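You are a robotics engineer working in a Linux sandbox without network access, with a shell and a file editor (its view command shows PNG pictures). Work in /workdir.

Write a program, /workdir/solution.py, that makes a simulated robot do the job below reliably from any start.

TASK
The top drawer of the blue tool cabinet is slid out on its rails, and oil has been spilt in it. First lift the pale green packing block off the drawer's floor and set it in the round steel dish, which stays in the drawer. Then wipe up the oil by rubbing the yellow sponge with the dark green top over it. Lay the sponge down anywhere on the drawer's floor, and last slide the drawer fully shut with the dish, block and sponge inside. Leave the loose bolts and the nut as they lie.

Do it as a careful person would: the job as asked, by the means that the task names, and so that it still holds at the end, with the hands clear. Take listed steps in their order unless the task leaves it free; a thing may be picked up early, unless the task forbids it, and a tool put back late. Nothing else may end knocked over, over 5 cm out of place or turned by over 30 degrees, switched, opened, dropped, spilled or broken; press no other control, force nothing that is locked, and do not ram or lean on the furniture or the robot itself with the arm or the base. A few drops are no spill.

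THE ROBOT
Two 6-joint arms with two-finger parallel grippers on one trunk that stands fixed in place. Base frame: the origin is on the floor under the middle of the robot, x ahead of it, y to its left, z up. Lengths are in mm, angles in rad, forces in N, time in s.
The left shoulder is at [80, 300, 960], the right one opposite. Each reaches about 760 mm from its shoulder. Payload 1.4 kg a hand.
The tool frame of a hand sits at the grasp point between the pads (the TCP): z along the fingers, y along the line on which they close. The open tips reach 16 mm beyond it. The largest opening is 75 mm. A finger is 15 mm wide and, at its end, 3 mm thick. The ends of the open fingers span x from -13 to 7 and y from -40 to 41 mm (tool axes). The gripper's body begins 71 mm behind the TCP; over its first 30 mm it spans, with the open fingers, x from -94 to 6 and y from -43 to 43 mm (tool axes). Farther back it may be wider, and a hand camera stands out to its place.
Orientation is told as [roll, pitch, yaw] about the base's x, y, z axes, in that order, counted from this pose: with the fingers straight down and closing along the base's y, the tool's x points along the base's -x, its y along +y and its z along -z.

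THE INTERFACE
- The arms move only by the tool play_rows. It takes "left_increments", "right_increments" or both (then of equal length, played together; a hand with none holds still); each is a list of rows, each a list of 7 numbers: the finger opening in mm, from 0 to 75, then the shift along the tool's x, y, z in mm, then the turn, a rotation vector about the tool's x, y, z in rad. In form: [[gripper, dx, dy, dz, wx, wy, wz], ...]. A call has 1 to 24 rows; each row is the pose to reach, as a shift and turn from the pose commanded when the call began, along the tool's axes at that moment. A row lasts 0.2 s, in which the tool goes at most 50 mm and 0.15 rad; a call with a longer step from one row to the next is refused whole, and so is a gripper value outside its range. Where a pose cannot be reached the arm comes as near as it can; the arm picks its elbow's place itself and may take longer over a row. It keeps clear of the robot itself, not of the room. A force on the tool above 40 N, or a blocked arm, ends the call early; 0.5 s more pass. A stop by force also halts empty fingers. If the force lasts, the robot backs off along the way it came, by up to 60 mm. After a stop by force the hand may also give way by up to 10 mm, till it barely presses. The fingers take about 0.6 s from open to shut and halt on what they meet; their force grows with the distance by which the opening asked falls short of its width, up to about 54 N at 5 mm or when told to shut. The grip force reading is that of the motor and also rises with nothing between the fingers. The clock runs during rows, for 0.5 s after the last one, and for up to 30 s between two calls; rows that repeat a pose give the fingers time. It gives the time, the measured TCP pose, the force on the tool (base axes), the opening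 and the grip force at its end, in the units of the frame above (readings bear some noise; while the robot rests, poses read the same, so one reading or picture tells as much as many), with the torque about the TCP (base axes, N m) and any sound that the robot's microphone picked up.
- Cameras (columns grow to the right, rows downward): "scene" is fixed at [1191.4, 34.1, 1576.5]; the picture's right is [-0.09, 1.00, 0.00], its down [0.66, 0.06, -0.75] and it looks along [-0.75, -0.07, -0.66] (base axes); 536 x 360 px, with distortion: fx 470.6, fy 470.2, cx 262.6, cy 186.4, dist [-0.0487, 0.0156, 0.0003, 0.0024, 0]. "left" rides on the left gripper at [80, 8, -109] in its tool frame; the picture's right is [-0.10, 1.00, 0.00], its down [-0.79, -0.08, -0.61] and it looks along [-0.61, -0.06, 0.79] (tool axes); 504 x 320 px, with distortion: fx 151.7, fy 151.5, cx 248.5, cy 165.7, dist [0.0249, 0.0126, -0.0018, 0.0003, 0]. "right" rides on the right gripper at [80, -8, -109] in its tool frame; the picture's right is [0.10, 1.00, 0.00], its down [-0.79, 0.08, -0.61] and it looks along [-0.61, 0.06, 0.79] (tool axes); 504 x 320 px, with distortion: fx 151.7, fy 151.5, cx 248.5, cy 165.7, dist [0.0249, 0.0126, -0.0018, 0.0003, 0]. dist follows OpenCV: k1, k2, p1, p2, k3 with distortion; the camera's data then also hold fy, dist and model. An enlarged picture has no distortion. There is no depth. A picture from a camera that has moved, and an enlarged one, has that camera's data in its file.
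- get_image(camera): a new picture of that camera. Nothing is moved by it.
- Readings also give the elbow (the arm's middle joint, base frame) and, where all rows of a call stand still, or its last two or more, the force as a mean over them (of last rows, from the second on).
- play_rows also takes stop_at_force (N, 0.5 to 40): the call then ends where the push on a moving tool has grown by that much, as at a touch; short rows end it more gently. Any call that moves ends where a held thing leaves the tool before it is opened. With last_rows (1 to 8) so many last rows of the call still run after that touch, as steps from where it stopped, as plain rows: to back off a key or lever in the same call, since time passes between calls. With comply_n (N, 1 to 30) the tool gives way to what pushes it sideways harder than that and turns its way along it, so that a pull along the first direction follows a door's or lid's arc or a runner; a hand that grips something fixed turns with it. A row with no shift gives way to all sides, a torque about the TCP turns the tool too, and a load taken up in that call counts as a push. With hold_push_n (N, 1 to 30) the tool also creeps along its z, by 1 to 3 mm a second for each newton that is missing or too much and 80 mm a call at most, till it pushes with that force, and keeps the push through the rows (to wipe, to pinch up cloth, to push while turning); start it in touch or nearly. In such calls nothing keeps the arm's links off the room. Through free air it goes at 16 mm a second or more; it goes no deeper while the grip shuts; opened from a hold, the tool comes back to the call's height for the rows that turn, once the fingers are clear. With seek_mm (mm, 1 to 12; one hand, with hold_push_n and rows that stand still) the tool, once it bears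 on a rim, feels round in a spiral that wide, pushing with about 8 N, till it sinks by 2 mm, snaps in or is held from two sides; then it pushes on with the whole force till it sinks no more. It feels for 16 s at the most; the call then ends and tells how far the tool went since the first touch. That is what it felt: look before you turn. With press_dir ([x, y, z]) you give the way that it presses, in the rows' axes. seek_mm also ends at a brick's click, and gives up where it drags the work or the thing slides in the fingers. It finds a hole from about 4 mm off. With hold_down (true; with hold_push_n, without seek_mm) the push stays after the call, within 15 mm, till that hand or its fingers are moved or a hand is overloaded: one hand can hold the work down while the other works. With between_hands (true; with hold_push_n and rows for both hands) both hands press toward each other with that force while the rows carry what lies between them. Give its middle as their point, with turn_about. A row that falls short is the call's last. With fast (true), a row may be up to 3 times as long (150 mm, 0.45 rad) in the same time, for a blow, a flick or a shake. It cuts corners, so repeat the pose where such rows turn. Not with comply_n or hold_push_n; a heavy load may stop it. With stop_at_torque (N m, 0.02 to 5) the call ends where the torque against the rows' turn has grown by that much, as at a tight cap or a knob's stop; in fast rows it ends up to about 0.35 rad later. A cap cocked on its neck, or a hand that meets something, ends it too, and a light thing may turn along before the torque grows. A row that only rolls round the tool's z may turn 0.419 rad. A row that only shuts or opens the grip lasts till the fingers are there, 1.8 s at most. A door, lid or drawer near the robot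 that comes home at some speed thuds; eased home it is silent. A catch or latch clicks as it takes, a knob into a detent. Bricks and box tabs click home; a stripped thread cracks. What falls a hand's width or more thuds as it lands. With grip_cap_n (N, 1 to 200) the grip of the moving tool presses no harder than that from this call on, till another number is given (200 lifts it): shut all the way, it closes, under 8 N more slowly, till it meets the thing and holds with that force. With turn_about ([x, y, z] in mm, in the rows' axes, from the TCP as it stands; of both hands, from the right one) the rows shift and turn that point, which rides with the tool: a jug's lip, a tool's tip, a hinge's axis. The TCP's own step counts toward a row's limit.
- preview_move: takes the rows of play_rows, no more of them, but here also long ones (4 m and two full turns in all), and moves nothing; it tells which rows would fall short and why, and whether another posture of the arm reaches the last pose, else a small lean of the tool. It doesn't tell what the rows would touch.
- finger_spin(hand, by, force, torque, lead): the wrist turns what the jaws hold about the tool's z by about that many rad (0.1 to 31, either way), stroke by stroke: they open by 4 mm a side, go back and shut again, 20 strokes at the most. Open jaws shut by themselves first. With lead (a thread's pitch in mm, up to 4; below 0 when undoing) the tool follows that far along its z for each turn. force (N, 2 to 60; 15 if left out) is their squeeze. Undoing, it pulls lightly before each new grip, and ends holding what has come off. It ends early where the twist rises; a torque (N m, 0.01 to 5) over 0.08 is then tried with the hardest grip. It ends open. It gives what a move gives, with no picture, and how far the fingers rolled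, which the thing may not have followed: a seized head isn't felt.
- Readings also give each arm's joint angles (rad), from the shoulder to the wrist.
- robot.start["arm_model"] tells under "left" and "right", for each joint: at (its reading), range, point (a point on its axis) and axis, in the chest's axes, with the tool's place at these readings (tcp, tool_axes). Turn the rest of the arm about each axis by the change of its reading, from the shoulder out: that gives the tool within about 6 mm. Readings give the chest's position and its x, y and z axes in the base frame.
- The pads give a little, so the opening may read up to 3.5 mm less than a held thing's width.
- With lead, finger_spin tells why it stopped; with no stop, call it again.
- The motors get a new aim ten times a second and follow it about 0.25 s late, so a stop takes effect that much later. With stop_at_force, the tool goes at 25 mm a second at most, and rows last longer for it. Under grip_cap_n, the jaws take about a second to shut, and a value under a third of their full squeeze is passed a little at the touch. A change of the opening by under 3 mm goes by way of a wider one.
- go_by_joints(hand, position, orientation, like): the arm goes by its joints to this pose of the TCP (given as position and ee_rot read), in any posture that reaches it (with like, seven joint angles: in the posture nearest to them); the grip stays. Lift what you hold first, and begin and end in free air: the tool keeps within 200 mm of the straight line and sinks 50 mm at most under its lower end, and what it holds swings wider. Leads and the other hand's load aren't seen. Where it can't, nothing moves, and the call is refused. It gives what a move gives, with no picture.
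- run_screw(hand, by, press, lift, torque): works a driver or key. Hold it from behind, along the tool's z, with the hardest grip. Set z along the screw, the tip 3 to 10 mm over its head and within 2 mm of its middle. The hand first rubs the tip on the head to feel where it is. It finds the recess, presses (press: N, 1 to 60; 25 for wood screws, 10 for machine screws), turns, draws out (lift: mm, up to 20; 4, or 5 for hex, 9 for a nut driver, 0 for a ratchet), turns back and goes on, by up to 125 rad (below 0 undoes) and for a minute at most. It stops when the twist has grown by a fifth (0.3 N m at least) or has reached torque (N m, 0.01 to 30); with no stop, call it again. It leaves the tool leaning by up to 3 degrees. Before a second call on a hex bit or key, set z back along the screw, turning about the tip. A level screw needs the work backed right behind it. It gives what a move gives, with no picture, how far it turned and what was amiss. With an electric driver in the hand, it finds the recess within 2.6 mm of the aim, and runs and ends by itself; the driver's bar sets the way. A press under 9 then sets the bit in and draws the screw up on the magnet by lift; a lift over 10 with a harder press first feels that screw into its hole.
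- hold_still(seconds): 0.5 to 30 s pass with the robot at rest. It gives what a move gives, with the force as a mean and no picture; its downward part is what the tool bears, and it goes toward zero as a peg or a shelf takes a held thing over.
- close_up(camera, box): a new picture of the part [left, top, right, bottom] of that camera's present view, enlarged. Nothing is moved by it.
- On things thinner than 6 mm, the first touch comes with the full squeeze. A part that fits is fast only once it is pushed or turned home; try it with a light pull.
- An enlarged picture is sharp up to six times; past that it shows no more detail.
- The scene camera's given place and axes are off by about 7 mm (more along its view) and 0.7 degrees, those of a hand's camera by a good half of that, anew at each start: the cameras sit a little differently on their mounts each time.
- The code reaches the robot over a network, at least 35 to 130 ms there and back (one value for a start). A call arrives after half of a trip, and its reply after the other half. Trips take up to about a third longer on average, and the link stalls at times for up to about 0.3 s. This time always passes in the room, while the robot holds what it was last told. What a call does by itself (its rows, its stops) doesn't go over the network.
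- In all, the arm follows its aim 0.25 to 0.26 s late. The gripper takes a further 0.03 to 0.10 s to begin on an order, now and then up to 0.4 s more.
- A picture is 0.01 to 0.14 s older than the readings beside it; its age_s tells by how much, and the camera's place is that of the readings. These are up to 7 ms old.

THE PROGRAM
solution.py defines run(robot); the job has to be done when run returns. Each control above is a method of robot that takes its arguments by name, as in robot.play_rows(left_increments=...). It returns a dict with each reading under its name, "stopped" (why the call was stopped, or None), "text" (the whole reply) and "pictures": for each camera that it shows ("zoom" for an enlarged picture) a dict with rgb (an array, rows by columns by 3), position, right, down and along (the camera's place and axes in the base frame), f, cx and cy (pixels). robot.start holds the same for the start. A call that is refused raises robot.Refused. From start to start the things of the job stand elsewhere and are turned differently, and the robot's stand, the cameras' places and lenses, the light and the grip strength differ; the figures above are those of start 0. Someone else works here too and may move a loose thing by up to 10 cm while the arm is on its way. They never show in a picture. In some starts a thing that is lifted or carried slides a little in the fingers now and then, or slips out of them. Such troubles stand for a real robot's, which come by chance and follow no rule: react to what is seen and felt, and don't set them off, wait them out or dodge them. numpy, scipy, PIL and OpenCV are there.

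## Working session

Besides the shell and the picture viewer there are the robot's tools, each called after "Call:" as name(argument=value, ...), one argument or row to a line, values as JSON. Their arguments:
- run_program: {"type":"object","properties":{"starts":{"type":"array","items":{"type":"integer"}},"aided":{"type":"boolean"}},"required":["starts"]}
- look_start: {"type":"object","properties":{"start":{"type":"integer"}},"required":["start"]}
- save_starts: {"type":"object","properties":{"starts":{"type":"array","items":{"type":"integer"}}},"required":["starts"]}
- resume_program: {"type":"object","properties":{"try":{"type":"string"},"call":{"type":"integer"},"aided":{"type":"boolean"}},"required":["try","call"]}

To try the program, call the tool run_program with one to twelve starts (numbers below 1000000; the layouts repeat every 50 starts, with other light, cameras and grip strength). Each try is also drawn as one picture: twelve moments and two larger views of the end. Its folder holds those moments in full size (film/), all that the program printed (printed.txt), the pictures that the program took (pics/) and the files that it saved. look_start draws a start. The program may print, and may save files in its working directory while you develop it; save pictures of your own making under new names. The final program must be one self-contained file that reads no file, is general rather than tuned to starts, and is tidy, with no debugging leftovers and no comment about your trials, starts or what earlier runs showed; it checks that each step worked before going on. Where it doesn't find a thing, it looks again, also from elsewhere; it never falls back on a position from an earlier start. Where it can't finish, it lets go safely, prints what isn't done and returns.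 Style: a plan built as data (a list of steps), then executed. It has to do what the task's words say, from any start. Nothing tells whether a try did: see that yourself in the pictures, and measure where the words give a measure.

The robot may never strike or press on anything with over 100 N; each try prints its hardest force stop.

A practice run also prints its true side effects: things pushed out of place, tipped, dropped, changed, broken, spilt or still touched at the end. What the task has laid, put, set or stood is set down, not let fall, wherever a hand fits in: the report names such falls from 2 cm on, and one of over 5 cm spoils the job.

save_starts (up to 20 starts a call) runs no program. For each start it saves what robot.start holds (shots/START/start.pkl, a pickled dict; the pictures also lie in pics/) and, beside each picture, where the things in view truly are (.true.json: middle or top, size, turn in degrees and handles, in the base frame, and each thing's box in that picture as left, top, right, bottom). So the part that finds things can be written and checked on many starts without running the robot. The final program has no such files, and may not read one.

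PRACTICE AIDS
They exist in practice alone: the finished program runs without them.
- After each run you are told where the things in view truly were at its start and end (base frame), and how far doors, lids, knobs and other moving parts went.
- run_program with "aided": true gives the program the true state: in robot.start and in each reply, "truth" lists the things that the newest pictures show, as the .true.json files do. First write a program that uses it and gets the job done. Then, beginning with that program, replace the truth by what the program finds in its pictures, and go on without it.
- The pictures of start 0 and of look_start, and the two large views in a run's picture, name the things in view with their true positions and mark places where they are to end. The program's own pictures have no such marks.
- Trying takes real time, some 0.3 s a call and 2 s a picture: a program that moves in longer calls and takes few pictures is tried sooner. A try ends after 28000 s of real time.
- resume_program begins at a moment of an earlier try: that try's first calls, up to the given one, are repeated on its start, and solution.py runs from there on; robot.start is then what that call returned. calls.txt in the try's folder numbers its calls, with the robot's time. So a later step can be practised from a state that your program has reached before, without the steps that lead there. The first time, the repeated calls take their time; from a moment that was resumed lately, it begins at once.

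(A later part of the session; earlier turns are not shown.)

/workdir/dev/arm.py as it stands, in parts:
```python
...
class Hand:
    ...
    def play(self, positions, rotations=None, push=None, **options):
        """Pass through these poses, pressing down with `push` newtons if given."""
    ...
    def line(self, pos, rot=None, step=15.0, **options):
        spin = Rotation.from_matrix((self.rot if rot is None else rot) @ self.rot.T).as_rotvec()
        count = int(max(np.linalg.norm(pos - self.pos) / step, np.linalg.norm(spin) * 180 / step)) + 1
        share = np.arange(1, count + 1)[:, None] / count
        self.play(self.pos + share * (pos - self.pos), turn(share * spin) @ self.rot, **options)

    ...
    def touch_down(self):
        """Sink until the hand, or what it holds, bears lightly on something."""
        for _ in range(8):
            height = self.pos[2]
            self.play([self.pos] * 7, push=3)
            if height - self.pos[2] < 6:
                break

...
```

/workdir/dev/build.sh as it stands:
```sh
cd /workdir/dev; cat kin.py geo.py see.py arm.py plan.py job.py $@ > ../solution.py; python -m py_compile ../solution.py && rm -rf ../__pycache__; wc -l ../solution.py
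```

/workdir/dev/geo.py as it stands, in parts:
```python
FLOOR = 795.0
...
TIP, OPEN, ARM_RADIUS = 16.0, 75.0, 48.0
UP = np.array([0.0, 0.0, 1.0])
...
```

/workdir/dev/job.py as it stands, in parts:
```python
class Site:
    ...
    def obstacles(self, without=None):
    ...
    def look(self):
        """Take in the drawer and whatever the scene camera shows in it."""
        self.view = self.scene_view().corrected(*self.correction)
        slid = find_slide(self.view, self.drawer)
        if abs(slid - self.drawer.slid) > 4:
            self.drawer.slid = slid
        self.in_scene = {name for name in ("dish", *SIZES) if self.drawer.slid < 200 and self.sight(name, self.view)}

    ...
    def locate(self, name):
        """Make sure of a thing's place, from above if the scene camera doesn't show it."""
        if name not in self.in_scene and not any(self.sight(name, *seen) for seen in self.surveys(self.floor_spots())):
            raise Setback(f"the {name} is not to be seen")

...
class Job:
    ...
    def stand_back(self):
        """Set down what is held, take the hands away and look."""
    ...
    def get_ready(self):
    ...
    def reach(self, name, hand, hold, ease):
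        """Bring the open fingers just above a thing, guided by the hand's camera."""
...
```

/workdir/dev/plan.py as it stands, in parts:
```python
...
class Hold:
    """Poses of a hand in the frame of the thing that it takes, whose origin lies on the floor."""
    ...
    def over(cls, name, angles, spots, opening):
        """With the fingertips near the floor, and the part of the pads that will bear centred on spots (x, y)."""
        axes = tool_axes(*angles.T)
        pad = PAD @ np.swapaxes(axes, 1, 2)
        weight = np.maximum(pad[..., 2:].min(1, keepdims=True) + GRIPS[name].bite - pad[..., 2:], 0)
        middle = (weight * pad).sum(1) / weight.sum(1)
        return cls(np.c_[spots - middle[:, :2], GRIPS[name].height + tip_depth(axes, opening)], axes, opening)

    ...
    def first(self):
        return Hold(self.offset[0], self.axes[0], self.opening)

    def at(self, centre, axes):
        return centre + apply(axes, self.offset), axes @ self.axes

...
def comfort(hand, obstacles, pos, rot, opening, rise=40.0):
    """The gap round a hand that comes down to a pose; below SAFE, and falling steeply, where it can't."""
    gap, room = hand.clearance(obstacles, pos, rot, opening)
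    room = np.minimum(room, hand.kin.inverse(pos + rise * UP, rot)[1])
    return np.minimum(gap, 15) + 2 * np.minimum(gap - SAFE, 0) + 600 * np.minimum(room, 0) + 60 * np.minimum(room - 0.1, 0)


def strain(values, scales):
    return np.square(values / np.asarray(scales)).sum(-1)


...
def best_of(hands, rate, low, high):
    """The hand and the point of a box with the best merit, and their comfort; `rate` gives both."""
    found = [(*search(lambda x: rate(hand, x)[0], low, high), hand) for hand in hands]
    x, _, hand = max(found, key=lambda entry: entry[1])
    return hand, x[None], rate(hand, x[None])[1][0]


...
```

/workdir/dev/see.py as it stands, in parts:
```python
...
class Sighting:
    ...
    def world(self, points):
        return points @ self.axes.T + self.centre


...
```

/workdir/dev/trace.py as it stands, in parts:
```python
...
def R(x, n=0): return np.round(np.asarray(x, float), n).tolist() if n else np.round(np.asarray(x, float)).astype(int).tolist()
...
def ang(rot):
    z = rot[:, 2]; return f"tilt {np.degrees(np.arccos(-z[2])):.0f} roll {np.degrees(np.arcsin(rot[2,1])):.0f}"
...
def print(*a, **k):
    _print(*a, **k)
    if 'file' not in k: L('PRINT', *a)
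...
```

View /workdir/dev/v.png

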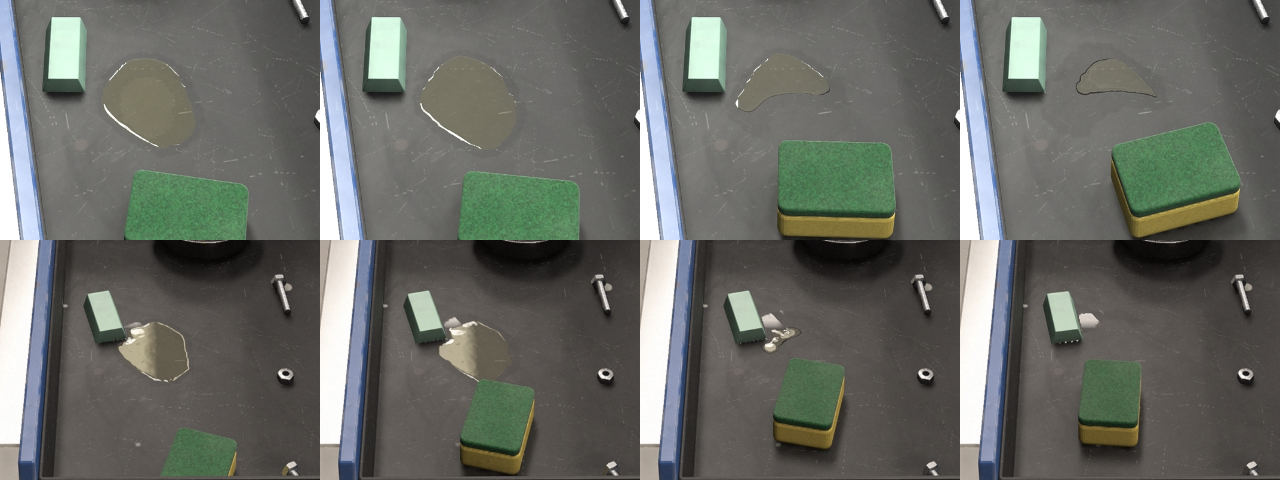

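```bash
cd /workdir/dev; cat > e14.py <<'E'

def run(robot):
    job = Job(robot); job.get_ready(); site = job.site; site.look(); d = site.drawer
    def T():
        t = {t['name']: t for t in robot.get_image(camera=job.hand.side)['truth']}.get('sponge'); return np.array(t['centre']) @ d.axes if t else np.full(3, -999.)
    def press(opening, push, mode, more):
        site.locate('sponge'); s = site.things['sponge']
        def holds(x):
            h = Hold.over('sponge', x[:, :3], x[:, 3:5], opening); h.offset[:, 2] += 16; return h
        def rate(hand, x):
            h = holds(x); ob = site.obstacles('sponge')
            e = np.min([comfort(hand, ob, *h.at(c, s.axes), opening) for c in [s.centre] + [d.world([*m, FLOOR]) for m in more]], 0)
            return e - strain(x[:, 1:], [0.5, 0.3 if opening < 5 else 0.1, 8, 4]), e
        span = np.array([np.pi, 1.0, 0.7, 18, 6]); hand, x, e = best_of(job.hands, rate, -span, span); hold = holds(x).first(); hold.opening = OPEN
        pos, rot = job.reach('sponge', hand, hold, e); hand.opening = opening; out = []
        hand.line(pos + 14 * UP, rot, step=5); hand.touch_down()
        for _ in range(2): hand.play([hand.pos] * 8, push=push)
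        z = hand.pos[2] - 2; rel = T() - hand.pos @ d.axes; z0 = round(z - pos[2] + 22)
        try:
          for m in more:
            p, r = hold.at(d.world([*m, FLOOR]), s.axes)
            if mode == 'f': p[2] = hand.pos[2]; hand.line(p, r, step=4, push=push)
            else: p[2] = z; hand.line(p, r, step=5)
            out.append(' '.join(map(str, R((T() - hand.pos @ d.axes - rel)[:2]) + [round(hand.pos[2] - pos[2] + 22), f'e{np.linalg.norm((hand.pos - p)[:2]):.0f}'])))
        except Setback as e: out.append(str(e)[20:60])
        job.stand_back(); print(opening, push, mode, hand.side[0], ang(rot), z0, out)
    loop = [(50, 100), (100, 100), (100, 160), (50, 160), (60, 110)]
    for a in [(30., 6, 'p', [(60, 130)]), (0., 6, 'p', loop), (0., 6, 'f', loop), (30., 6, 'f', loop), (0., 12, 'p', loop), (30., 12, 'p', loop), (14., 12, 'f', loop)]:
        try: press(*a)
        except Setback as e: print(str(e)[:60]); job.stand_back()
E
sh build.sh trace.py e14.py
```

```text
1379 ../solution.py
```

Call:
run_program(
  starts=[24,26],
  aided=true,
)

```text
start 24: the program ran to its end; ended at 360 s after 211 calls; force stops 0; side effects: none; picture: runs/026_start24/film.png
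truly, at the start (base frame, mm): packing block middle [425.0, -71.0, 803.0], turned 125.0 degrees; steel parts dish middle [377.0, 108.0, 816.0], turned 158.0 degrees; sponge middle [613.0, -158.0, 811.0]; top tool cabinet drawer inside top [577.0, -3.0, 795.0], turned -45.0 degrees; top tool cabinet drawer middle [506.0, -74.0, 838.0], slid to 375.0 (shut 0.0, open 375.0); bolt middle [568.0, 115.0, 803.0], turned -41.0 degrees; index card middle [658.0, 304.0, 961.0], turned -45.0 degrees; rubber stamp middle [707.0, 467.0, 997.0], turned -45.0 degrees
truly, at the end (base frame, mm): packing block middle [434.0, -62.0, 803.0], turned 125.0 degrees; steel parts dish middle [386.0, 117.0, 816.0], turned 158.0 degrees; sponge middle [609.0, -156.0, 811.0]; top tool cabinet drawer inside top [586.0, 6.0, 795.0], turned -45.0 degrees; top tool cabinet drawer middle [515.0, -65.0, 838.0], slid to 362.3 (shut 0.0, open 375.0); index card middle [658.0, 304.0, 961.0], turned -45.0 degrees; rubber stamp middle [707.0, 467.0, 997.0], turned -45.0 degrees; bolt middle [577.0, 123.0, 803.0], turned -41.0 degrees
truly, parts that move: top tool cabinet drawer slides from 0 (shut) to 375 (open) mm: 375 at the start, 362.2 to 375 on the way, 362.3 at the end; argon valve turns from 0 (shut) to 120 (open) degrees: 0 at the start, 0 to 0 on the way, 0 at the end; second tool cabinet drawer slides from 0 (shut) to 375 (open) mm: 0 at the start, 0 to 0 on the way, 0 at the end
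30.0 6 p r tilt 39 roll 0 19 ['4 3 18 e8']
0.0 6 p r tilt 34 roll -21 9 ['5 11 11 e22', '-3 10 12 e21', '-5 -5 10 e30', '0 -4 8 e17', '1 14 10 e32']
0.0 6 f r tilt 44 roll 11 14 ['5 9 14 e22', '-5 13 12 e32', '-11 -3 9 e35', '-4 -10 6 e21', '-3 -1 7 e23']
30.0 6 f r tilt 47 roll 4 19 ['5 9 18 e22', '-3 14 19 e29', '-7 -4 16 e34', '-1 -14 14 e14', '1 1 14 e21']
0.0 12 p r tilt 33 roll -22 6 ['5 7 7 e19', '-4 13 10 e24', '-6 -5 7 e36', '-2 -7 4 e15', '-1 8 6 e30']
30.0 12 p r tilt 47 roll 6 13 ['4 12 15 e27', '-5 11 18 e25', '-9 -7 16 e39', '-2 -24 13 e11', '-2 -10 13 e25']
14.0 12 f r tilt 47 roll 5 11 ['3 5 11 e11', '-8 5 9 e35', '-13 -9 7 e40', '-7 -16 8 e13', '-7 -5 6 e27']

start 26: the program ran to its end; ended at 335 s after 198 calls; force stops 0; side effects: none; picture: runs/026_start26/film.png
truly, at the start (base frame, mm): packing block middle [502.0, 79.0, 803.0], turned -9.0 degrees; steel parts dish middle [651.0, 149.0, 816.0], turned 37.0 degrees; sponge middle [380.0, -217.0, 811.0]; top tool cabinet drawer inside top [563.0, -82.0, 795.0], turned -135.0 degrees; top tool cabinet drawer middle [492.0, -11.0, 838.0], slid to 375.0 (shut 0.0, open 375.0); bolt middle [454.0, -278.0, 803.0], turned -106.0 degrees; nut middle [573.0, -161.0, 799.0], turned -115.0 degrees; bolt middle [680.0, -73.0, 803.0], turned -131.0 degrees; plastic cup middle [735.0, -311.0, 1010.0], turned -135.0 degrees; second tool cabinet drawer middle [757.0, -276.0, 687.0], slid to 0.0 (shut 0.0, open 375.0)
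truly, at the end (base frame, mm): packing block middle [502.0, 79.0, 803.0], turned -9.0 degrees; steel parts dish middle [651.0, 149.0, 816.0], turned 37.0 degrees; sponge middle [421.0, -121.0, 811.0]; top tool cabinet drawer inside top [563.0, -82.0, 795.0], turned -135.0 degrees; top tool cabinet drawer middle [492.0, -11.0, 838.0], slid to 375.0 (shut 0.0, open 375.0); bolt middle [454.0, -278.0, 803.0], turned -106.0 degrees; nut middle [573.0, -161.0, 799.0], turned -115.0 degrees
truly, parts that move: top tool cabinet drawer slides from 0 (shut) to 375 (open) mm: 375 at the start, 374.9 to 375 on the way, 375 at the end; second tool cabinet drawer slides from 0 (shut) to 375 (open) mm: 0 at the start, 0 to 0 on the way, 0 at the end
30.0 6 p r tilt 0 roll 0 11 ['-6 7 13 e31']
0.0 6 p r tilt 0 roll 0 6 ['-2 8 8 e32', '-10 8 6 e20', '-12 -3 6 e49', '3 -12 6 e32', '3 -8 4 e19']
0.0 6 f r tilt 0 roll 0 7 ['5 7 7 e36', '-4 10 6 e23', '-7 3 4 e42', '4 -6 4 e33', '5 -2 5 e19']
30.0 6 f r tilt 0 roll 0 11 ['3 3 11 e27', '-7 9 10 e28', '-11 1 9 e40', '0 -7 8 e31', '0 -1 9 e20']
0.0 12 p r tilt 0 roll -0 0 ['4 4 1 e28', '-6 8 0 e29', '-9 4 -2 e41', '1 -3 -3 e33', '1 1 -2 e21']
30.0 12 p r tilt 0 roll 0 5 ['4 4 6 e29', '-6 9 5 e30', '-10 4 3 e40', '1 -3 2 e32', '-1 1 3 e22']
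14.0 12 f r tilt 0 roll 0 3 ['4 4 4 e27', '-7 8 3 e31', '-9 2 2 e41', '0 -3 1 e32', '-1 0 3 e21']
```

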